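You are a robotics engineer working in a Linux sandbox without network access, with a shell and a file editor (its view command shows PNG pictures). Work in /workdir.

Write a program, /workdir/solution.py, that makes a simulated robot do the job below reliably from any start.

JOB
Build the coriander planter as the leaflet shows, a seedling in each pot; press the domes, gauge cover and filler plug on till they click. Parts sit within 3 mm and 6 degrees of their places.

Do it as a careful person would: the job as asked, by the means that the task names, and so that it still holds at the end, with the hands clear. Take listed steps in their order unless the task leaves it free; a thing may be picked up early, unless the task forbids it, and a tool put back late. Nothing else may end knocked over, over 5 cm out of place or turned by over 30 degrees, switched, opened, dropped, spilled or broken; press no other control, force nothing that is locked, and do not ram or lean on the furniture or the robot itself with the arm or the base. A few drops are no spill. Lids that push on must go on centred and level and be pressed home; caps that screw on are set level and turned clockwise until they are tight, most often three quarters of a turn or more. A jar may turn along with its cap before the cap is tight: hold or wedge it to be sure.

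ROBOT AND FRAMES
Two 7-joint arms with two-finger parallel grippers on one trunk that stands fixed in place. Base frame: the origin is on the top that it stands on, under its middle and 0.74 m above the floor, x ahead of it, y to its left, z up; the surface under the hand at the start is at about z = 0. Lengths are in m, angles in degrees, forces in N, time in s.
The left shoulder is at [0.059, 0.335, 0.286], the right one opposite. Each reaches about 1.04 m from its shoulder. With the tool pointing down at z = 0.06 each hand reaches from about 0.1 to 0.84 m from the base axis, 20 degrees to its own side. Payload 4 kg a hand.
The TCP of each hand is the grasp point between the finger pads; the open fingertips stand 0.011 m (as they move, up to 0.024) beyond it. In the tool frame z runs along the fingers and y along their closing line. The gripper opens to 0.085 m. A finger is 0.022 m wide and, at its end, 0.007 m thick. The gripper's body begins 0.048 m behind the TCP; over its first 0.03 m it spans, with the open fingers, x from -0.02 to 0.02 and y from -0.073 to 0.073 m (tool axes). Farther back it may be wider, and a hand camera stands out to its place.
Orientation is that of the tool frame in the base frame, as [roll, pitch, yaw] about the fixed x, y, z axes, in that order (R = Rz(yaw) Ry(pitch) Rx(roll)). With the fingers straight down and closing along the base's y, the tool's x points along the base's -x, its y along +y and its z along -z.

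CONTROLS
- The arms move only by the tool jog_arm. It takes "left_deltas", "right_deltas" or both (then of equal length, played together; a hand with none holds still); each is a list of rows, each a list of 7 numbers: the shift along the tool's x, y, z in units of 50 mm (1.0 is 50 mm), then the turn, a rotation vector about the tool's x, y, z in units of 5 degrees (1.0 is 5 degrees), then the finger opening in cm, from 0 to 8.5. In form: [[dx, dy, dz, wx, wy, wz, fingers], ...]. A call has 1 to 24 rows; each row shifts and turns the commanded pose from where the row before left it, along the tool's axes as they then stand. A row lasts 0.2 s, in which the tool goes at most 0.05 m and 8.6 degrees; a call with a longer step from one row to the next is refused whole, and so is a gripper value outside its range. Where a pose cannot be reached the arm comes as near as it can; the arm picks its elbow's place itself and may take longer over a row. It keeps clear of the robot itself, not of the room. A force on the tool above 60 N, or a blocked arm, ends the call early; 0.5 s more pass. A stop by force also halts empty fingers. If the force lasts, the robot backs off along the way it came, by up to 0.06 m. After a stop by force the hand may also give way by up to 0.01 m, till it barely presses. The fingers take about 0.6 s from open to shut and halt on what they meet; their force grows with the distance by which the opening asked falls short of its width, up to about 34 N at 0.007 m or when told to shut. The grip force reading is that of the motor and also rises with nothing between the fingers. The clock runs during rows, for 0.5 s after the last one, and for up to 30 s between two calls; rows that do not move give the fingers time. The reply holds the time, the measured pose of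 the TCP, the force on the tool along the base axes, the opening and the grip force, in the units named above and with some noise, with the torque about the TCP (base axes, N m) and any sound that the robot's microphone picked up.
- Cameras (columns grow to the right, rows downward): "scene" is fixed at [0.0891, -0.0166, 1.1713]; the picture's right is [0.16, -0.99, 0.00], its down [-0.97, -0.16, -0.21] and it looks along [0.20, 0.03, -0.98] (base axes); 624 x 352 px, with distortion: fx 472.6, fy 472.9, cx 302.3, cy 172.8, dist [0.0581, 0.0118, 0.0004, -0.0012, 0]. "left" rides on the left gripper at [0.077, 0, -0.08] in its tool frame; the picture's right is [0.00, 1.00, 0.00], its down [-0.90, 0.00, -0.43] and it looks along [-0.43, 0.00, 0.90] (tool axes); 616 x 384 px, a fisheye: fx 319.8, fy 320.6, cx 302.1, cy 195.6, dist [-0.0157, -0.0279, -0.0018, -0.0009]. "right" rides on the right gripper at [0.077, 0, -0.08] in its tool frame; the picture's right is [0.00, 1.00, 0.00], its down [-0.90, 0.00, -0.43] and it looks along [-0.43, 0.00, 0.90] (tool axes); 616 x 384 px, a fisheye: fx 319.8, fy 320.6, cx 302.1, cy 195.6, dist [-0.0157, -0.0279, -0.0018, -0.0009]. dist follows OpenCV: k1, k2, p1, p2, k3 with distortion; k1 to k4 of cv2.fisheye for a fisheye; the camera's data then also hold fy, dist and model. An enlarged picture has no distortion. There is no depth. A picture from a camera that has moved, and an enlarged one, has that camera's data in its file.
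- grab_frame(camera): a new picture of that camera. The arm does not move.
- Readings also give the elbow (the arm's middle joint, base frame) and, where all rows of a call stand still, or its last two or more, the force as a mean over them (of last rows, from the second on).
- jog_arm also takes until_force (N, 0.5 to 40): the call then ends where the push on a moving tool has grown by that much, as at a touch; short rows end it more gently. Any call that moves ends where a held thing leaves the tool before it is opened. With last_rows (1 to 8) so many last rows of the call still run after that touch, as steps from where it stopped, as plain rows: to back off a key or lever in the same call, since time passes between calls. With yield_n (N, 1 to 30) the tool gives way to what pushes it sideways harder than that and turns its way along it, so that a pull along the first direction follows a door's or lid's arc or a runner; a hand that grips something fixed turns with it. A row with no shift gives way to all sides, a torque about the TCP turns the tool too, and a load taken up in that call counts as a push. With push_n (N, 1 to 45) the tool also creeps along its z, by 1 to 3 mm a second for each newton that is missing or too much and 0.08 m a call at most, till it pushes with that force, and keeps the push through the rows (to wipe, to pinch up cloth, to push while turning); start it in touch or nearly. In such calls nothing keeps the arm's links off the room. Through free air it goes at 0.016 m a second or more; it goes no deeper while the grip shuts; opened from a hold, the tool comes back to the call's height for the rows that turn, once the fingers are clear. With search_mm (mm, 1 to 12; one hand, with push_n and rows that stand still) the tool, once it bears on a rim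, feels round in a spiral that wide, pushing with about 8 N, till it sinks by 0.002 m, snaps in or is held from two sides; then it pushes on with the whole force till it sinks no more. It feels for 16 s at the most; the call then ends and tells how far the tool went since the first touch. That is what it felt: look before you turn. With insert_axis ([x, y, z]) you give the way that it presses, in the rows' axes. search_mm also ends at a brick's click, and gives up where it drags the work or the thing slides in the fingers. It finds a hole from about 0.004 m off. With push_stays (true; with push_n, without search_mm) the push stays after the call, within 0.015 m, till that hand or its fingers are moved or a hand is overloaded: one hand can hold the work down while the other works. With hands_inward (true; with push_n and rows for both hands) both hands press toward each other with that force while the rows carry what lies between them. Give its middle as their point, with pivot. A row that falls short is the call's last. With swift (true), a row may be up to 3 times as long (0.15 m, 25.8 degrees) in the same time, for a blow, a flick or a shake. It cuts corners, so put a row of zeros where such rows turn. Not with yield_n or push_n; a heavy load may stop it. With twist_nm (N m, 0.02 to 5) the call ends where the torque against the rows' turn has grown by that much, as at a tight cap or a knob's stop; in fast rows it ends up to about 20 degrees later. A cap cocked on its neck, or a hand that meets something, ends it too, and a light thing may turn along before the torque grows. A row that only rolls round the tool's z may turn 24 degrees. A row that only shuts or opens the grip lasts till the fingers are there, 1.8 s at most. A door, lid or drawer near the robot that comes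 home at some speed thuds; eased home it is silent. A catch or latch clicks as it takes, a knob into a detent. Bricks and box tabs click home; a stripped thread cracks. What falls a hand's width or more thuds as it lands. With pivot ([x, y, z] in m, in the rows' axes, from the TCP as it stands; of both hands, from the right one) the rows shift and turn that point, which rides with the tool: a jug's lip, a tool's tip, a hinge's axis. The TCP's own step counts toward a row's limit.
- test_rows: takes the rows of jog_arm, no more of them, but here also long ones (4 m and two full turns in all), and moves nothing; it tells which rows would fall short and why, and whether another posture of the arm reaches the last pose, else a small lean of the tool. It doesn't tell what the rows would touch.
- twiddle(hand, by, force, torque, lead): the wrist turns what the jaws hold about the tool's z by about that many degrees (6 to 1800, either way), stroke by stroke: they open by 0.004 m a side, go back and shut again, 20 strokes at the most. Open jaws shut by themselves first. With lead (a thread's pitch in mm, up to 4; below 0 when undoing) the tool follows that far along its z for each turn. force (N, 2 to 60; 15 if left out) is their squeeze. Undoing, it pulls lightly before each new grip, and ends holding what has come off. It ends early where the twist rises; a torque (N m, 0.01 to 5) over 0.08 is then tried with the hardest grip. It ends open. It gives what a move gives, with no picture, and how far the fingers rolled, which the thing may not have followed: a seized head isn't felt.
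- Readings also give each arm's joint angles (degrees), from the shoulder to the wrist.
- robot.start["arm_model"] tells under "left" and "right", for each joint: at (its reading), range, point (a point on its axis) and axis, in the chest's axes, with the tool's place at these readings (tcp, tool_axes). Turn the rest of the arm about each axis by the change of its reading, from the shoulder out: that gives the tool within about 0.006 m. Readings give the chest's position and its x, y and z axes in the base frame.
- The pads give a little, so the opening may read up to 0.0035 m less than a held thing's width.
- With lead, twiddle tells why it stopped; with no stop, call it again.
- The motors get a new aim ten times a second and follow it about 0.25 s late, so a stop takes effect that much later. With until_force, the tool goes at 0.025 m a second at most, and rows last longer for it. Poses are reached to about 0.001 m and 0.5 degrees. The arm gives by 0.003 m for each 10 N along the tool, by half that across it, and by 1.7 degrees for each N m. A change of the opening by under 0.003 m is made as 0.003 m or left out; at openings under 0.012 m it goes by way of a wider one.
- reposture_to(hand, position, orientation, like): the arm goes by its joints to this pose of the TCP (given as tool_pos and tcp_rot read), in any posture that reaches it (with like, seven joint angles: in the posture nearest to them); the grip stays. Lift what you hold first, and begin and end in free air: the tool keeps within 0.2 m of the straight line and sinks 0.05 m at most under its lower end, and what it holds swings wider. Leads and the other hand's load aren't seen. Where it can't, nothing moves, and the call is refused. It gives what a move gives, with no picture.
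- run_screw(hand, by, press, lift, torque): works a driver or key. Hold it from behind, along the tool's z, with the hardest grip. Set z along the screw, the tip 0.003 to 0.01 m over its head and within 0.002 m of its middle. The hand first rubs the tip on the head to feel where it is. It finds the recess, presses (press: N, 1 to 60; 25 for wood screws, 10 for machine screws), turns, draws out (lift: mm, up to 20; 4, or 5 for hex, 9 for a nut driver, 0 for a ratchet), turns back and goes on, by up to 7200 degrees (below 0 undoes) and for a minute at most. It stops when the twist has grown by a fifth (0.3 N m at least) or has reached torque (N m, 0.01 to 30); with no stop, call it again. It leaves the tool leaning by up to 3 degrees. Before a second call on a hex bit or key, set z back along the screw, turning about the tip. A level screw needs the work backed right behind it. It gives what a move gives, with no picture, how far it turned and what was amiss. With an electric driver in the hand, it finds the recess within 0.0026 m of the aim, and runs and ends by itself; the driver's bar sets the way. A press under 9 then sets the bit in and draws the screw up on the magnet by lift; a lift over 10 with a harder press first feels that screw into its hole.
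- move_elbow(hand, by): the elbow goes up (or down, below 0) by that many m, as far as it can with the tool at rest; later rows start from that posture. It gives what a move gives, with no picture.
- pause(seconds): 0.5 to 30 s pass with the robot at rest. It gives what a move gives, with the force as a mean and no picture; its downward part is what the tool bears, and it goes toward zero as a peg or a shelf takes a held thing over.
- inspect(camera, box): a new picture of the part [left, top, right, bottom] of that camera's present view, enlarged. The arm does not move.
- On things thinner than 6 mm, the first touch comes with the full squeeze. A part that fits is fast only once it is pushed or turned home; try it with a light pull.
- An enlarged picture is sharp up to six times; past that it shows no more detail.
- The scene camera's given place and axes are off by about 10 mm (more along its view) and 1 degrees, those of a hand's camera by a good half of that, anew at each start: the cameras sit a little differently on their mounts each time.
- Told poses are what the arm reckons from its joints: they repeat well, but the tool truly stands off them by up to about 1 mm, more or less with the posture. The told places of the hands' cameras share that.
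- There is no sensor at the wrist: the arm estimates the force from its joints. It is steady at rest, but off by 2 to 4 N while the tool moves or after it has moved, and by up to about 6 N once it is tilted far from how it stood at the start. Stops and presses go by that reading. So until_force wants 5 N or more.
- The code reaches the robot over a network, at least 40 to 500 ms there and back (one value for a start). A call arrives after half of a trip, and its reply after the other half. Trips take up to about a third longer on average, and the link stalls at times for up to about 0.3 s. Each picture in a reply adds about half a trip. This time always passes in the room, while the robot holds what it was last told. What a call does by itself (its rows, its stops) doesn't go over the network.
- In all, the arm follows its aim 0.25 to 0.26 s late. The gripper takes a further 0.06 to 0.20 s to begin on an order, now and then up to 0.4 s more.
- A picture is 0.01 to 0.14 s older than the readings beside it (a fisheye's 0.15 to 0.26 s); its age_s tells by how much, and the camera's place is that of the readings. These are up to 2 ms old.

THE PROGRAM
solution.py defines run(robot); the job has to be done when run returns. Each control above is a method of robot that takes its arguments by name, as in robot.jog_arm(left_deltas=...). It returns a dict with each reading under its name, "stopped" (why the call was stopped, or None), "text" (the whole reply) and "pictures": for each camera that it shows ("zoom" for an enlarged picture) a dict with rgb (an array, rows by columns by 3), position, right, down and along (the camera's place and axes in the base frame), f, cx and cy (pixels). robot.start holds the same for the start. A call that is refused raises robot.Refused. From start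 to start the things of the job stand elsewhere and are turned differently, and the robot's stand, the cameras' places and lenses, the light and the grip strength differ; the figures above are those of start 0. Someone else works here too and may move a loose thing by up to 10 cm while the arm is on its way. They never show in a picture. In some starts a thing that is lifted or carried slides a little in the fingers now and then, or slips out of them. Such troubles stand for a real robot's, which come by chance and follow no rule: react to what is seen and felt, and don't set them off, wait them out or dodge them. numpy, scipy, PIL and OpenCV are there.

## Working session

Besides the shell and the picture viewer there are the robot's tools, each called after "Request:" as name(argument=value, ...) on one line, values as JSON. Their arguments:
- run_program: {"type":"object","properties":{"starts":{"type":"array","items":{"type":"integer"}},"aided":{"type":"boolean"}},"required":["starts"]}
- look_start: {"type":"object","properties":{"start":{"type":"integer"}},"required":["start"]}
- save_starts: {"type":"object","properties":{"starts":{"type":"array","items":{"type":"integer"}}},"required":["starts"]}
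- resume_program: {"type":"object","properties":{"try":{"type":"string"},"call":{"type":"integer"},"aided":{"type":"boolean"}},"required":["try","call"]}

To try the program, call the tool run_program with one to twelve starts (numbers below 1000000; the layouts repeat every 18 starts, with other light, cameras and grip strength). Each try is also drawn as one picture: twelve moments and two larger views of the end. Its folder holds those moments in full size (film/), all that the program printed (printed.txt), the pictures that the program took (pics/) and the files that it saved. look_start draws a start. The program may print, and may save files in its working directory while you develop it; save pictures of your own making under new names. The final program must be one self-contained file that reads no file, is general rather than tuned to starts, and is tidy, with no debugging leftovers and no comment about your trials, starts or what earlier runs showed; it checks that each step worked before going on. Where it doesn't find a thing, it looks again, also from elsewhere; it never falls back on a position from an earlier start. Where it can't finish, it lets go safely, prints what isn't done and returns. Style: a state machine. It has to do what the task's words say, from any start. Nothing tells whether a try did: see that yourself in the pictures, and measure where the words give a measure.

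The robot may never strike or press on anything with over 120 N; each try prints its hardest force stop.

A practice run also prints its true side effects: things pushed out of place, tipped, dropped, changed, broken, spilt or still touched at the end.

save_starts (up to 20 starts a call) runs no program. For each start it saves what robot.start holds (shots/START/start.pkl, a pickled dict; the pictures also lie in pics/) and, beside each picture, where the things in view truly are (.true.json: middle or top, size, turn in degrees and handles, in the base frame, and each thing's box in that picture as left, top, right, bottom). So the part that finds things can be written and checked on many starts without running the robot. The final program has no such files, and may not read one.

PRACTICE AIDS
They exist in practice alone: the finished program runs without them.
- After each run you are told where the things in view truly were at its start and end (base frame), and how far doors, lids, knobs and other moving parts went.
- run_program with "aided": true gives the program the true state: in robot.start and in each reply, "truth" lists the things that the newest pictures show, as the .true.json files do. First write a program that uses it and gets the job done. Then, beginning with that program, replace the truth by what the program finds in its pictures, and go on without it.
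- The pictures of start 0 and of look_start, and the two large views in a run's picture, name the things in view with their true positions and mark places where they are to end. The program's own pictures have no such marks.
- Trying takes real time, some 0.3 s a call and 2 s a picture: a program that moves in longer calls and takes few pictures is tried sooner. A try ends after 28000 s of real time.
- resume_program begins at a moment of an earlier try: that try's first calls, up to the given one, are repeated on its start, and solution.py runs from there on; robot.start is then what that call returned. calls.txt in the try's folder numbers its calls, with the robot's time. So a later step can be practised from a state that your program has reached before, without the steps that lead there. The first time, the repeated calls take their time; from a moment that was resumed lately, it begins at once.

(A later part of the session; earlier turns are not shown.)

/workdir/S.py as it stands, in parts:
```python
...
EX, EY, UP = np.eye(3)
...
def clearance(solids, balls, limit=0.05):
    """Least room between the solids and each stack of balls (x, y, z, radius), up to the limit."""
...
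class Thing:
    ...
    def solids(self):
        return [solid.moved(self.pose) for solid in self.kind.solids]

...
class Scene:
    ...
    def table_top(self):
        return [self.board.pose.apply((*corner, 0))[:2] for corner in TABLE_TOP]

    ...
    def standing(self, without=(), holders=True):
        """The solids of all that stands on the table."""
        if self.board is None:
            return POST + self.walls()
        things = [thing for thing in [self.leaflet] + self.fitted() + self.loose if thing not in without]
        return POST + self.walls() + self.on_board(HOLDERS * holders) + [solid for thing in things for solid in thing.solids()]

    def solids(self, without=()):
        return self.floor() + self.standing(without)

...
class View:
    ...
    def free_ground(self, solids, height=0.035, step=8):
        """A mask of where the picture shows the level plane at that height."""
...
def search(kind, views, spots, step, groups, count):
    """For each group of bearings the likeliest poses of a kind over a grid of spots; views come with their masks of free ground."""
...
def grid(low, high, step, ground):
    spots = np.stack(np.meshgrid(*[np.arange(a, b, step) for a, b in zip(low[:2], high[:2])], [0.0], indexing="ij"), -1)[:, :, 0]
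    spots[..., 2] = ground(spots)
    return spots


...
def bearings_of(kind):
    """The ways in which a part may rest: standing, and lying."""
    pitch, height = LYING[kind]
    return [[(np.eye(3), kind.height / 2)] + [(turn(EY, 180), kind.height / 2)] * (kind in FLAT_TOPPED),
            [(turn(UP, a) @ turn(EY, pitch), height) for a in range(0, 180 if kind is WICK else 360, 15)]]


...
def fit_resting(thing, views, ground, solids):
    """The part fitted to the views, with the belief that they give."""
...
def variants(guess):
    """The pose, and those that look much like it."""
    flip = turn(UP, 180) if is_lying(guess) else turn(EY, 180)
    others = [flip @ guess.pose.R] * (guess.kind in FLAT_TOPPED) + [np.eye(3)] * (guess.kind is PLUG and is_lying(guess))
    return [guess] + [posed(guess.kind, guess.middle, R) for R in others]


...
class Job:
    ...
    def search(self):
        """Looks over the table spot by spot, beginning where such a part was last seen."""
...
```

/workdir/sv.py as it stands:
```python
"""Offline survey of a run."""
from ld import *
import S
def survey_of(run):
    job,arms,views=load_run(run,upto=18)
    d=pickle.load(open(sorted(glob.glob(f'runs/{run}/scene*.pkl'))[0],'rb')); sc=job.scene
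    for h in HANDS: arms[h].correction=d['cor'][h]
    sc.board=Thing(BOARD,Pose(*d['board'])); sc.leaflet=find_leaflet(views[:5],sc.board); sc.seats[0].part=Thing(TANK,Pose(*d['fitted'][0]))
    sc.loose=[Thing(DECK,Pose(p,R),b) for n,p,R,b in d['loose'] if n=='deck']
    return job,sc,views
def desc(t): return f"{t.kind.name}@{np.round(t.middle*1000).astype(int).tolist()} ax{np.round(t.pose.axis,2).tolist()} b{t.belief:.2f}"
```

```bash
cd /workdir && cat > t38.py <<'E'
from sv import *
import sys
job,sc,views=survey_of(sys.argv[1]); tgt=np.array(eval(sys.argv[2]))/1000; kind=eval(sys.argv[3])
V=views[5:9]+views[14:18]
taken=sc.standing(holders=False); masked=[(v,v.free_ground(taken)) for v in V]
spots=grid(*sc.table_top(),0.005,sc.ground)
spots[clearance(taken, np.dstack([spots + 0.014 * UP, np.full(spots.shape[:2], 0.005)])[:, :, None]) < 0, 2] = -1
for k,g in enumerate(search(kind,masked,spots,0.005,bearings_of(kind)[1:],40)):
    print(k,desc(g),[round(fit_resting(o,V,sc.ground,sc.solids()).belief,2) for o in variants(g)])
E
OMP_NUM_THREADS=1 python3 t38.py 020_start57 174,-25,35 DOME
```

```text
0 dome@[445, -339, 38] ax[0.97, 0.26, -0.01] b0.00 [np.float64(0.88), np.float64(0.6)]
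1 dome@[340, -259, 38] ax[-0.5, 0.87, -0.01] b0.00 [np.float64(0.9), np.float64(0.59)]
2 dome@[510, -234, 38] ax[-1.0, 0.0, -0.01] b0.00 [np.float64(0.87), np.float64(0.6)]
3 dome@[595, 111, 26] ax[1.0, 0.0, -0.01] b0.00 [np.float64(0.4), np.float64(0.44)]
4 dome@[595, 281, 26] ax[-1.0, 0.0, -0.01] b0.00 [np.float64(0.58), np.float64(0.38)]
5 dome@[310, 111, 44] ax[-1.0, 0.0, -0.01] b0.00 [np.float64(0.46), np.float64(0.35)]
6 dome@[575, 346, 26] ax[-1.0, 0.0, -0.01] b0.00 [np.float64(0.46), np.float64(0.28)]
7 dome@[595, 226, 26] ax[1.0, 0.0, -0.01] b0.00 [np.float64(0.34), np.float64(0.5)]
8 dome@[300, -119, 44] ax[-0.0, -1.0, -0.01] b0.00 [np.float64(0.33), np.float64(0.42)]
9 dome@[305, 61, 44] ax[-0.0, -1.0, -0.01] b0.00 [np.float64(0.43), np.float64(0.4)]
10 dome@[590, 61, 26] ax[1.0, 0.0, -0.01] b0.00 [np.float64(0.26), np.float64(0.55)]
11 dome@[420, -114, 50] ax[0.0, 1.0, -0.01] b0.00 [np.float64(0.27), np.float64(0.3)]
12 dome@[145, 306, 26] ax[-1.0, 0.0, -0.01] b0.00 [np.float64(0.3), np.float64(0.31)]
13 dome@[140, -269, 26] ax[-0.26, -0.97, -0.01] b0.00 [np.float64(0.24), np.float64(0.26)]
14 dome@[335, 251, 38] ax[-0.0, -1.0, -0.01] b0.00 [np.float64(0.31), np.float64(0.31)]
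15 dome@[300, -4, 44] ax[-0.0, -1.0, -0.01] b0.00 [np.float64(0.43), np.float64(0.42)]
16 dome@[220, 196, 38] ax[-0.0, -1.0, -0.01] b0.00 [np.float64(0.39), np.float64(0.31)]
17 dome@[590, -14, 26] ax[1.0, 0.0, -0.01] b0.00 [np.float64(0.31), np.float64(0.49)]
18 dome@[590, -49, 26] ax[1.0, 0.0, -0.01] b0.00 [np.float64(0.35), np.float64(0.52)]
19 dome@[165, -19, 26] ax[-0.97, 0.26, -0.01] b0.00 [np.float64(0.56), np.float64(0.4)]
20 dome@[220, -364, 38] ax[-0.0, -1.0, -0.01] b0.00 [np.float64(0.24), np.float64(0.2)]
21 dome@[680, -99, 26] ax[1.0, 0.0, -0.01] b0.00 [np.float64(0.58), np.float64(0.38)]
22 dome@[590, 26, 26] ax[1.0, 0.0, -0.01] b0.00 [np.float64(0.31), np.float64(0.53)]
23 dome@[415, -74, 50] ax[0.0, 1.0, -0.01] b0.00 [np.float64(0.32), np.float64(0.34)]
24 dome@[325, 36, 44] ax[-0.0, -1.0, -0.01] b0.00 [np.float64(0.36), np.float64(0.36)]
25 dome@[535, 346, 26] ax[1.0, 0.0, -0.01] b0.00 [np.float64(0.31), np.float64(0.24)]
26 dome@[240, 231, 38] ax[0.87, 0.5, -0.01] b0.00 [np.float64(0.27), np.float64(0.21)]
27 dome@[415, -4, 50] ax[-0.0, -1.0, -0.01] b0.00 [np.float64(0.31), np.float64(0.33)]
28 dome@[415, -44, 50] ax[-0.0, -1.0, -0.01] b0.00 [np.float64(0.32), np.float64(0.3)]
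29 dome@[485, 326, 38] ax[0.97, 0.26, -0.01] b0.00 [np.float64(0.19), np.float64(0.22)]
30 dome@[695, -79, 26] ax[0.0, 1.0, -0.01] b0.00 [np.float64(0.28), np.float64(0.39)]
31 dome@[415, 81, 50] ax[0.0, 1.0, -0.01] b0.00 [np.float64(0.3), np.float64(0.27)]
32 dome@[415, 21, 50] ax[-0.0, -1.0, -0.01] b0.00 [np.float64(0.31), np.float64(0.25)]
33 dome@[415, 61, 50] ax[0.0, 1.0, -0.01] b0.00 [np.float64(0.3), np.float64(0.22)]
34 dome@[705, -99, 26] ax[1.0, 0.0, -0.01] b0.00 [np.float64(0.53), np.float64(0.37)]
35 dome@[415, 111, 50] ax[-0.0, -1.0, -0.01] b0.00 [np.float64(0.33), np.float64(0.24)]
36 dome@[140, 146, 26] ax[0.26, -0.97, -0.01] b0.00 [np.float64(0.23), np.float64(0.21)]
37 dome@[155, -314, 26] ax[0.26, 0.97, -0.01] b0.00 [np.float64(0.29), np.float64(0.2)]
38 dome@[330, -364, 38] ax[0.0, 1.0, -0.01] b0.00 [np.float64(0.18), np.float64(0.16)]
39 dome@[495, -79, 50] ax[-0.0, -1.0, -0.01] b0.00 [np.float64(0.35), np.float64(0.27)]
```

```bash
cd /workdir && ls && wc -l src/*.py && cat src/a_geom.py src/b_kin.py
```

```text
S.py
S_old1.py
build.py
cal1.py
cal5.pkl
crop.py
dims.py
e1.py
e2.py
e3.py
ed.py
explore1.py
fake.py
ih.py
inhand.py
kin0.py
ld.py
lg.sh
lib0.py
m1.py
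m2.py
m3.py
m4.py
mont.py
off.py
ov.py
pics
plan_test.py
room.py
rp.py
runs
scenes
shots
slips.py
solution.py
src
src_old1
src_old2
src_old3
src_old4
start0
sv.py
t1.py
t10.py
t11.py
t12.py
t13.py
t14.py
t15.py
t16.py
t17.py
t18.py
t19.py
t2.py
t20.py
t21.py
t22.py
t23.py
t24.py
t25.py
t26.py
t27.py
t28.py
t3.py
t30.py
t31.py
t32.py
t33.py
t34.py
t35.py
t36.py
t37.py
t38.py
t4.py
t5.py
t6.py
t7.py
t8.py
t9.py
tmp
top.py
x_debug.py
x_probe.py
x_short.txt
x_survey.py
  112 src/a_geom.py
   92 src/b_kin.py
  118 src/c_shapes.py
  224 src/d_kinds.py
  276 src/e_vision.py
  172 src/e_x_find.py
  398 src/f_arm.py
  150 src/g_grasp.py
  420 src/h_job.py
 1962 total
"""Builds the coriander planter of the leaflet with two arms and their hand cameras."""
from contextlib import suppress
from dataclasses import dataclass, replace
from enum import Enum
from functools import lru_cache

import cv2
import numpy as np
from scipy.spatial.transform import Rotation

HANDS = ("left", "right")
EX, EY, UP = np.eye(3)
MM = 0.001


class Setback(Exception):
    """A step did not go as planned."""


# ---------------------------------------------------------------- geometry

def unit(v):
    v = np.asarray(v, float)
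    return v / np.maximum(np.linalg.norm(v, axis=-1, keepdims=True), 1e-12)


def turn(axis, degrees):
    """Rotation matrices about one axis, for one angle or an array of them."""
    x, y, z = axis
    k = np.array([[0, -z, y], [z, 0, -x], [-y, x, 0]])
    a = np.radians(degrees)[..., None, None]
    return np.eye(3) + np.sin(a) * k + (1 - np.cos(a)) * (k @ k)


def from_rotvec(w):
    return Rotation.from_rotvec(w).as_matrix()


def to_rotvec(R):
    return Rotation.from_matrix(R).as_rotvec()


def angle_between(a, b):
    return float(np.degrees(np.arccos(np.clip(unit(a) @ unit(b), -1, 1))))


def heading(degrees):
    a = np.radians(degrees)
    return np.stack([np.cos(a), np.sin(a), 0 * a], -1)


def heading_of(v):
    return float(np.degrees(np.arctan2(v[1], v[0])))


def righting(a, b):
    """The least rotation that takes one direction to another."""
    return from_rotvec(unit(np.cross(a, b)) * np.radians(angle_between(a, b)))


def frame_about(axis):
    """A rotation whose third column is the axis."""
    x = unit(np.cross(EY if abs(axis[1]) < 0.9 else EX, axis))
    return np.stack([x, np.cross(axis, x), axis], 1)


def tool_down(yaw):
    """Fingers straight down; the camera, which rides on the tool's +x, looks toward the heading."""
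    return turn(UP, yaw) @ np.diag([-1.0, 1.0, -1.0])


@dataclass
class Pose:
    p: np.ndarray
    R: np.ndarray

    def __matmul__(self, other):
        R = self.R @ other.R
        return Pose(self.p + self.R @ other.p, 1.5 * R - 0.5 * R @ R.T @ R)  # squared up, lest rounding errors grow

    def inverse(self):
        return Pose(-self.R.T @ self.p, self.R.T)

    def apply(self, points):
        return np.asarray(points, float) @ self.R.T + self.p

    def local(self, points):
        return (np.asarray(points, float) - self.p) @ self.R

    def shifted(self, by):
        return Pose(self.p + by, self.R)

    def nudged(self, step):
        """Moved by a shift and a rotation vector, both in its own axes."""
        return self @ Pose(np.asarray(step[:3], float), from_rotvec(step[3:6]))

    @property
    def axis(self):
        return self.R[:, 2]


def apart(a, b):
    """The distance and the angle in degrees between two poses."""
    return np.linalg.norm(a.p - b.p), np.degrees(np.arccos(np.clip(((a.R * b.R).sum() - 1) / 2, -1, 1)))


def between(a, b, step, degrees):
    """Poses from a (left out) to b on a straight line, no farther apart than step and degrees."""
    w = to_rotvec(a.R.T @ b.R)
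    n = int(max(1, np.ceil(np.linalg.norm(b.p - a.p) / step), np.ceil(np.degrees(np.linalg.norm(w)) / degrees)))
    return [Pose(a.p + (b.p - a.p) * i / n, a.R @ from_rotvec(w * i / n)) for i in range(1, n + 1)]


# ---------------------------------------------------------------- kinematics

def zyz(R):
    """Both sets of z-y-z angles of a stack of rotations, in degrees: shape (..., 2, 3)."""
    a = np.degrees(np.arctan2(R[..., 1, 2], R[..., 0, 2]))
    b = np.degrees(np.arccos(np.clip(R[..., 2, 2], -1, 1)))
    c = np.degrees(np.arctan2(R[..., 2, 1], -R[..., 2, 0]))
    return np.stack([np.stack([a, b, c], -1), np.stack([a + 180, -b, c + 180], -1)], -2)


class Chain:
    """One arm's joints, from the model that the robot tells."""

    def __init__(self, start, hand):
        model = start["arm_model"][hand]
        chest = Pose(np.array(start["chest position"]), np.array(start["chest axes"]).T)
        self.limits = np.array(model["range"])
        self.axes = unit(np.array(model["axis"]) @ chest.R.T)
        self.points = chest.apply(model["point"])
        self.tool = chest @ Pose(np.array(model["tcp"]), Rotation.from_matrix(np.array(model["tool_axes"]).T).as_matrix())
        p, R, axes, points = self.forward(-np.array(model["at"]))
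        self.tool, self.axes, self.points = Pose(p, R), axes, points
        self.signs = np.sign(axes[:, 1] + axes[:, 2])
        self.shoulder = np.array([*points[0, :2], points[1, 2]])
        self.upper, self.fore, self.hand = np.diff([points[1, 2], points[3, 2], points[5, 2], p[2]])

    def forward(self, q):
        """TCP, tool axes, joint axes and joint points for one posture or a stack of them."""
        q = np.asarray(q, float)
        R = np.broadcast_to(np.eye(3), q.shape[:-1] + (3, 3))
        t = np.zeros(q.shape[:-1] + (3,))
        axes, points = [], []
        for i, (axis, point) in enumerate(zip(self.axes, self.points)):
            axes.append(R @ axis)
            points.append(R @ point + t)
            R = R @ turn(axis, q[..., i])
            t = points[-1] - R @ point
        return R @ self.tool.p + t, R @ self.tool.R, np.stack(axes, -2), np.stack(points, -2)

    def pose(self, q):
        return Pose(*self.forward(q)[:2])

    def margin(self, q):
        """Degrees left to the nearest joint limit or to a straight elbow; the elbow's bend is foreseen well and may come closer."""
        left = np.minimum(q - self.limits[:, 0], self.limits[:, 1] - q) * (1, 1, 1, 3, 1, 1, 1)
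        return np.minimum(left.min(-1), q[..., 3] - 10)

    def settle(self, q, p, R, rounds=3):
        """The nearest postures that reach the poses, as the arm itself would take them, and how far they miss."""
        q = np.array(q, float)
        for _ in range(rounds):
            at, axes_at, axes, points = self.forward(q)
            D = R @ np.swapaxes(axes_at, -1, -2)
            w = 0.5 * np.stack([D[..., 2, 1] - D[..., 1, 2], D[..., 0, 2] - D[..., 2, 0], D[..., 1, 0] - D[..., 0, 1]], -1)
            miss = np.concatenate([p - at, w], -1)
            J = np.concatenate([np.cross(axes, at[..., None, :] - points), axes], -1)
            step = J @ np.linalg.solve(np.swapaxes(J, -1, -2) @ J + 1e-5 * np.eye(6), miss[..., None])
            q += np.clip(np.degrees(step[..., 0]), -25, 25)
        return q, np.linalg.norm(miss * [1, 1, 1, 0.2, 0.2, 0.2], axis=-1)

    def follow(self, q, poses):
        """Postures along a line of poses from one posture or a stack, and whether each follows it smoothly."""
        q = np.array(q, float)
        path, good = [], np.ones(q.shape[:-1], bool)
        for pose in poses:
            new, miss = self.settle(q, pose.p, pose.R)
            good &= (miss < 0.001) & (np.abs(new - q).max(-1) < 22)
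            path.append(new)
            q = new
        return np.stack(path, -2), good

    def postures(self, p, R, swivels=np.arange(-90, 91, 15.0)):
        """Rough postures for a stack of poses, shape (poses, choices, 7); NaN where out of reach."""
        line = p - self.hand * R[..., 2] - self.shoulder
        d = np.linalg.norm(line, axis=-1)[:, None, None]
        n = unit(line)[:, None]
        along = (self.upper ** 2 - self.fore ** 2 + d ** 2) / (2 * d)
        off = np.sqrt(np.maximum(self.upper ** 2 - along ** 2, 1e-9))
        up = unit(UP - n * n[..., 2:] + 1e-6)
        s = np.radians(swivels)[:, None]
        upper = unit(along * n + off * (np.cos(s) * up + np.sin(s) * np.cross(n, up)))
        fore = unit(line[:, None] - self.upper * upper)
        hinge = unit(np.cross(upper, fore))
        q = np.zeros((len(p), len(swivels), 2, 2, 7))
        q[..., :3] = zyz(np.stack([np.cross(hinge, upper), hinge, upper], -1))[:, :, :, None]
        q[..., 3] = np.degrees(np.arccos(np.clip((upper * fore).sum(-1), -1, 1)))[:, :, None, None]
        q[..., 4:] = zyz(np.stack([np.cross(hinge, fore), hinge, fore], -2) @ (R @ self.tool.R.T)[:, None])[:, :, None]
        q = (q * self.signs + 180) % 360 - 180
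        q[np.abs(along[:, 0, 0]) >= self.upper] = np.nan
        return q.reshape(len(p), -1, 7)
```

```bash
cd /workdir && cat src/c_shapes.py src/d_kinds.py
```

```text
# ---------------------------------------------------------------- solids

@dataclass
class Solid:
    """A box (radius 0) or a cylinder about its z (no half sizes in x and y)."""
    pose: Pose
    half: np.ndarray
    radius: float = 0.0

    def moved(self, pose):
        return Solid(pose @ self.pose, self.half, self.radius)

    def grown(self, by):
        return Solid(self.pose, self.half + by * (UP if self.radius else np.ones(3)), self.radius and self.radius + by)

    def distance(self, points):
        q = np.abs(self.pose.local(points)) - self.half
        across = np.hypot(*np.maximum(q[:, :2], 0).T) + np.minimum(q[:, :2].max(1), 0) - self.radius
        return np.hypot(np.maximum(across, 0), np.maximum(q[:, 2], 0)) + np.minimum(np.maximum(across, q[:, 2]), 0)

    def hides(self, points, eye):
        """Which of the points it hides from the eye."""
        a = self.pose.local(points)
        d = self.pose.local(eye) - a + 1e-12
        bound = np.sign(d) * (self.half + self.radius * (EX + EY))
        enter, leave = ((-bound - a) / d).max(1), ((bound - a) / d).min(1)
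        if self.radius:
            dd, ad, aa = ((u[:, :2] * v[:, :2]).sum(1) for u, v in ((d, d), (a, d), (a, a)))
            root = np.sqrt(np.maximum(ad ** 2 - dd * (aa - self.radius ** 2), 0))
            enter, leave = np.maximum(enter, (-ad - root) / dd), np.minimum(leave, (-ad + root) / dd)
        return np.minimum(leave, 1) > np.maximum(enter, 0)


def box(x, y, z):
    """A box from its three spans in mm."""
    spans = np.array([x, y, z]) * MM
    return Solid(Pose(spans.mean(1), np.eye(3)), np.abs(np.diff(spans)[:, 0]) / 2)


def rod(a, b, radius):
    a, b = np.asarray(a, float), np.asarray(b, float)
    return Solid(Pose((a + b) / 2, frame_about(unit(b - a))), UP * np.linalg.norm(b - a) / 2, radius)


def peg(x, y, z, radius):
    """An upright cylinder, in mm."""
    return rod(np.array([x, y, z[0]]) * MM, np.array([x, y, z[1]]) * MM, radius * MM)


def clearance(solids, balls, limit=0.05):
    """Least room between the solids and each stack of balls (x, y, z, radius), up to the limit."""
    flat = balls.reshape(-1, 4)
    centres, radii = np.ascontiguousarray(flat[:, :3]), flat[:, 3]
    squares, room = (centres ** 2).sum(1), np.full(len(flat), limit)
    for solid in solids:
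        p, reach = solid.pose.p, np.linalg.norm(solid.half) + solid.radius + limit
        near = np.flatnonzero(squares - 2 * (centres @ p) + p @ p < (reach + radii) ** 2)
        if len(near):
            room[near] = np.minimum(room[near], solid.distance(centres[near]) - radii[near])
    return room.reshape(balls.shape[:-1]).min(-1)


def hidden(solids, points, eye):
    return np.any([np.zeros(len(points), bool)] + [solid.hides(points, eye) for solid in solids], 0)


def carried(balls, p, R):
    """Balls given in a frame, for one pose of that frame or a stack."""
    centres = balls[:, :3] @ np.swapaxes(R, -1, -2) + p[..., None, :]
    return np.concatenate([centres, np.broadcast_to(balls[:, 3:], centres.shape[:-1] + (1,))], -1)


def filled(solid, most=0.02):
    """Balls that fill a solid; flat ones are filled with balls no farther apart than the given spacing."""
    size = solid.half + solid.radius * (EX + EY)
    r = size.min()
    if solid.radius > r:
        centres = [(solid.radius - r) * heading(a) for a in range(0, 360, 30)]
    else:
        counts = np.ceil(2 * (size - r) / max(1.5 * r, most)).astype(int) + 1
        centres = np.stack(np.meshgrid(*[np.linspace(r - s, s - r, n) for s, n in zip(size, counts)]), -1).reshape(-1, 3)
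    return np.c_[solid.pose.apply(centres), np.full(len(centres), r)]


# ---------------------------------------------------------------- the hand

def fingertip(gap):
    """How far the fingertips stand beyond the TCP."""
    return np.sqrt(0.0575 ** 2 - (gap / 2 - 0.0055) ** 2) - 0.033


def finger_solids(gap):
    g, tip = gap / MM / 2, fingertip(gap) / MM
    low = (58 + g / 7, -61 - g * g / 75)
    links = [((g + 3.75, tip - 3.75), (g + 3.75, tip - 34), 3.75, 11), ((g + 8, tip - 13), (g + 8, tip - 40), 6, 11),
             ((g + 7, tip - 44), (g + 25.5, tip - 48.5), 6.5, 14), ((g + 25.5, tip - 48.5), low, 6.5, 14),
             ((13, -75), (g + 7, tip - 44), 6.5, 19.5), (low, (31, -81), 7, 14)]
    solids = []
    for side in (1, -1):
        for a, b, thick, wide in links:
            a, b = (np.array([0, side * y, z]) * MM for y, z in (a, b))
            along = unit(b - a)
            half = np.array([wide * MM, thick * MM, np.linalg.norm(b - a) / 2 + thick * MM])
            solids.append(Solid(Pose((a + b) / 2, np.stack([EX, np.cross(along, EX), along], 1)), half))
    return solids + [box((-20, 20), (-24, 24), (-78, -48))]


PALM = np.array([(0, -20, -88, 24), (0, 20, -88, 24), (-16, 0, -88, 22), (16, 0, -88, 22), (0, 0, -118, 42), (0, 0, -150, 42),
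                 (0, 0, -185, 42), (-38, 0, -94, 22), (-38, 0, -110, 22), (81, 0, -98, 24), (55, 0, -115, 20),
                 (56, -24, -151, 27), (56, 0, -151, 27), (56, 24, -151, 27)]) * MM


@lru_cache(maxsize=None)
def hand_balls(gap):
    corners = [(x, side * (gap / 2 + y), fingertip(gap), 0) for x in (-0.011, 0.011) for y in (0, 0.0075) for side in (1, -1)]
    return np.vstack([filled(solid, 0.008 if solid.half[1] < 0.005 else 0.016) for solid in finger_solids(gap)] + [corners, PALM])


# ---------------------------------------------------------------- the things of the job

def circle(x, y, z, radius, count=72):
    """Points of a level circle, from mm."""
    return (np.array([x, y, z]) + radius * heading(np.arange(count) * 360 / count)) * MM


def corners(solid):
    return solid.pose.apply(np.stack(np.meshgrid(*[(-h, h) for h in solid.half]), -1).reshape(-1, 3))


@dataclass
class Piece:
    """A convex piece whose outline shows in pictures; or an opening, of which one side or both show."""
    points: np.ndarray
    colour: str = ""
    opening: bool = False
    side: int = 0


@dataclass(eq=False)
class Kind:
    """A shape in its own frame: the origin is the middle of its foot and z is its axis."""
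    name: str
    pieces: list
    solids: list
    opaque: list
    skin: np.ndarray = None

    def __post_init__(self):
        self.round = self.skin is not None
        self.height = max(piece.points[:, 2].max() for piece in self.pieces)
        self.balls = np.vstack([filled(solid) for solid in self.solids])

    def squeezed(self, ratio):
        """The shape as it looks in a grip that narrows it along its y."""
        pieces = [replace(piece, points=piece.points * (1, ratio, 1)) for piece in self.pieces]
        return replace(self, pieces=pieces, opaque=[replace(solid, radius=solid.radius * ratio) for solid in self.opaque])


def lathed(name, profiles, openings=(), clear=(), extra=()):
    """A round part, from the (height, radius) profile in mm of each of its coloured pieces."""
    pieces = [Piece(np.vstack([circle(0, 0, h, r) for h, r in profile]), colour) for colour, profile in profiles]
    pieces += [Piece(circle(0, 0, h, r), opening=True) for h, r in openings]
    solids = [peg(0, 0, (profile[0][0], profile[-1][0]), max(r for _, r in profile)) for _, profile in profiles]
    opaque = [peg(0, 0, (h0 + 0.3, h1 - 0.3), min(r0, r1) - 0.3) for i, (_, profile) in enumerate(profiles) if i not in clear
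              for (h0, r0), (h1, r1) in zip(profile, profile[1:])]
    skin = [circle(0, 0, h, r, 24) for _, profile in profiles for a, b in zip(profile, profile[1:])
            for h, r in np.linspace(a, b, int(b[0] - a[0]) // 6 + 2)]
    return Kind(name, pieces, solids + list(extra), opaque + [solid.grown(-0.004) for solid in extra], np.vstack(skin))


WICK = lathed("wick", [("orange", [(0, 5), (1, 6), (35, 6), (36, 5)])])
FLOAT = lathed("float", [("white", [(0, 6), (2, 7.5), (75, 7.5)]), ("red", [(75, 7.5), (107, 7.5), (110, 5.5)])])
PLUG = lathed("filler plug", [("green", [(0, 9), (1, 9.7), (10, 9.7)]), ("green", [(10, 14.7), (21.4, 14.7), (24.3, 12.8)])])
COVER = lathed("gauge cover", [("milky", [(0, 15), (46, 14.6)]), ("blue", [(46, 14.5), (49, 14.5), (52, 12.4)])], clear=[0])
POT = lathed("pot", [("black", [(0, 17.9), (36, 21.8)]), ("black", [(36, 28), (39.2, 28)]),
                     ("black", [(39.2, 23.35), (49.5, 23.35), (51, 22.3)])], openings=[(51, 20.3)])
SEEDLING = lathed("seedling", [("brown", [(0, 12), (3, 13.5), (45, 17.7), (56.5, 17.3)])], openings=[(56.5, 17.3)],
                  extra=[peg(0, 0, (66, 95), 19)])
DOME = lathed("dome", [("milky", [(0, 28.2), (4, 28.2)]), ("milky", [(4, 26.8), (65, 25.9), (72, 24.7), (75.2, 16.5)])], clear=[0, 1])

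# The angle of a lying part's axis from the vertical, and the height of its middle.
LYING = {WICK: (90, 6 * MM), FLOAT: (90, 7.5 * MM), PLUG: (90, 14.5 * MM), COVER: (90, 14.3 * MM),
         POT: (77, 23 * MM), SEEDLING: (84, 15.7 * MM), DOME: (90.5, 26 * MM)}
FLAT_TOPPED = (POT, DOME, COVER, PLUG)
GRIPPED = {POT: POT.squeezed(0.93), SEEDLING: SEEDLING.squeezed(0.95),
           DOME: replace(DOME, pieces=DOME.pieces + [Piece(circle(0, 0, 4, 24.6), opening=True)]).squeezed(0.95)}
STATIONS = (-126, -60, 6, 72)
GAUGE, FILLER = (136, 24), (136, -24)


def make_deck():
    plate, handle, collar = box((-170, 170), (-55, 55), (8, 12)), box((-40, 40), (40, 50), (12, 32)), peg(*GAUGE, (12, 22), 11.5)
    pieces = [Piece(corners(box((-170, 170), (-55, 55), (10.4, 12))), "white"), Piece(corners(handle.grown(-0.0006)), "white")]
    for x, y, r in [(u, 0, 22.65) for u in STATIONS] + [(*FILLER, 10.2)]:
        pieces += [Piece(circle(x, y, z, r), "white", True, side) for z, side in ((12, 1), (10.4, -1))]
    pieces.append(Piece(circle(*GAUGE, 21.8, 8.75), opening=True))
    return Kind("deck", pieces, [plate, handle, collar, box((-164, 164), (-49, 49), (0, 8))], [handle.grown(-0.001)])


def make_tank():
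    def rim(x, y, z):
        return np.vstack([circle(i * (x - 6), j * (y - 6), z, 6, 24) for i in (1, -1) for j in (1, -1)])

    walls = [box((-170, 170), (50 * s, 55 * s), (0, 70)) for s in (1, -1)] + [box((165 * s, 170 * s), (-55, 55), (0, 70)) for s in (1, -1)]
    pieces = [Piece(np.vstack([rim(169.3, 54.3, 0), rim(169.7, 54.7, 66.7)]), "teal")]
    pieces += [Piece(circle(u, 0, 17, r), "white", opening) for u in STATIONS for r, opening in ((7.4, True), (10, False))]
    solids = walls + [box((-165, 165), (-50, 50), (0, 6))] + [peg(u, 0, (6, 17), 10) for u in STATIONS]
    return Kind("tank", pieces, solids, [wall.grown(-0.0015).moved(Pose(-0.0035 * UP, np.eye(3))) for wall in walls])


DECK, TANK = make_deck(), make_tank()
SLAB = box((-170, 170), (-420, 420), (0, 12))
BOARD = Kind("board", [Piece(corners(SLAB), "grey")], [SLAB], [])
LEAN = Pose(np.zeros(3), turn(EY, 30))
LEAFLET = Kind("leaflet", [Piece(corners(box((0, 1), (-210, 210), (0, 300)).moved(LEAN)), "white")],
               [box((-5, 20), (-216, 216), (0, 312)).moved(LEAN), box((-5, 185), (-216, 216), (0, 3))], [])


@dataclass(eq=False)
class Thing:
    """A kind at a pose, how well the pictures bore it out, and whether it hangs part way in a seat."""
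    kind: Kind
    pose: Pose
    belief: float = 0.0
    perched: bool = False

    @property
    def middle(self):
        return self.pose.apply(UP * self.kind.height / 2)

    def solids(self):
        return [solid.moved(self.pose) for solid in self.kind.solids]

    def points(self):
        return self.pose.apply(np.vstack([piece.points[::3] for piece in self.kind.pieces]))


# ---------------------------------------------------------------- the leaflet

@dataclass(eq=False)
class Seat:
    """A part's place on its host, and heights above that place (mm).

    free: the part can move sideways; entry: the fit begins; jam: a part that stops higher is caught on something;
    aim: it is lowered to here, so that it lands if this is below zero and is dropped the rest of the way if not."""
    kind: Kind
    host: "Seat" = None
    place: tuple = (0, 0, 0)
    free: float = 0
    entry: float = 0
    jam: float = 4
    aim: float = -5
    clicks: bool = False
    part: Thing = None

    def pose(self, above=0):
        return self.host.part.pose @ Pose((np.array(self.place) + above * UP) * MM, np.eye(3))


def leaflet_seats():
    """The seats in the order of the leaflet's steps."""
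    tank = Seat(TANK)
    wicks = [Seat(WICK, tank, (u, 0, 6), 11, 11) for u in STATIONS]
    deck = Seat(DECK, tank, (0, 0, 62), 8, 8, 2.2)
    fittings = [Seat(FLOAT, deck, (*GAUGE, -56), 78, 78), Seat(PLUG, deck, (*FILLER, 2), 10, 10, 8.5, clicks=True),
                Seat(COVER, deck, (*GAUGE, 12), 42, 10, 6, clicks=True)]
    pots = [Seat(POT, deck, (u, 0, -24), 36, 36) for u in STATIONS]
    seedlings = [Seat(SEEDLING, pot, (0, 0, 4), 47, 47, 8, 3.5) for pot in pots]
    domes = [Seat(DOME, pot, (0, 0, 39.2), 60, 12, 4.5, clicks=True) for pot in pots]
    return [tank, *wicks, deck, *fittings, *pots, *seedlings, *domes]


# ---------------------------------------------------------------- the workplace

TABLE = box((-2000, 2000), (-2000, 2000), (-100, 0))
POST = [peg(0, 0, (0, 80), 46), box((-117, 68), (-32, 32), (70, 112)), rod((-0.015, 0, 0.11), (-0.165, 0.01, 0.72), 0.025)]
UNSEEN = [box((0, 2000), (-2000, 2000), (0, 130)), box((620, 2000), (-2000, 2000), (0, 280)),
          box((680, 2000), (-2000, 2000), (0, 2000)), box((-2000, 2000), (-2000, -585), (0, 2000))]

# These stand in the board's frame.
WALLS = [box((370, 2000), (-2000, 2000), (0, 2000)), box((-2000, 2000), (-2000, -600), (0, 2000))]
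HOLDERS = [peg(x, -325, (12, 24), 10.5) for x in (-125, -44, 38, 119)] + [peg(-90, -385, (12, 32), 12.5)]
TABLE_TOP = (-0.4, -0.59), (0.36, 0.58)


class Scene:
    """What is known to be on the table."""

    def __init__(self):
        self.board = self.leaflet = None
        self.seats, self.loose, self.mirages = leaflet_seats(), [], []

    def fitted(self):
        return [seat.part for seat in self.seats if seat.part]

    def carrier(self):
        """The part of the planter that takes the next ones: the tank, and later the deck."""
        return [part for part in self.fitted() if not part.kind.round][-1]

    def wanted(self, kind):
        return sum(seat.kind is kind and seat.part is None for seat in self.seats)

    def move_planter(self, by):
        for part in self.fitted():
            part.pose = by @ part.pose

    def table_top(self):
        return [self.board.pose.apply((*corner, 0))[:2] for corner in TABLE_TOP]

    def is_over_planter(self, point):
        return (np.abs(self.carrier().pose.local(point)[:2]) < (0.17, 0.055)).all()

    def on_board(self, solids):
        return [solid.moved(self.board.pose) for solid in solids]

    def walls(self):
        return self.on_board(WALLS) if self.board else UNSEEN

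    def floor(self):
        return [TABLE] + self.on_board([SLAB]) if self.board else []

    def standing(self, without=(), holders=True):
        """The solids of all that stands on the table."""
        if self.board is None:
            return POST + self.walls()
        things = [thing for thing in [self.leaflet] + self.fitted() + self.loose if thing not in without]
        return POST + self.walls() + self.on_board(HOLDERS * holders) + [solid for thing in things for solid in thing.solids()]

    def solids(self, without=()):
        return self.floor() + self.standing(without)

    def ground(self, points):
        """The height of what a part would rest on at each of the points."""
        z = np.zeros(points.shape[:-1])
        for thing in [self.board] + self.fitted() + self.loose:
            if not thing.kind.round:
                local = thing.pose.local(points)
                inside = (np.abs(local[..., :2]) < thing.kind.pieces[0].points.max(0)[:2]).all(-1)
                z[inside] = thing.pose.p[2] + (0.006 if thing.kind is TANK else 0.012)
        return z
```

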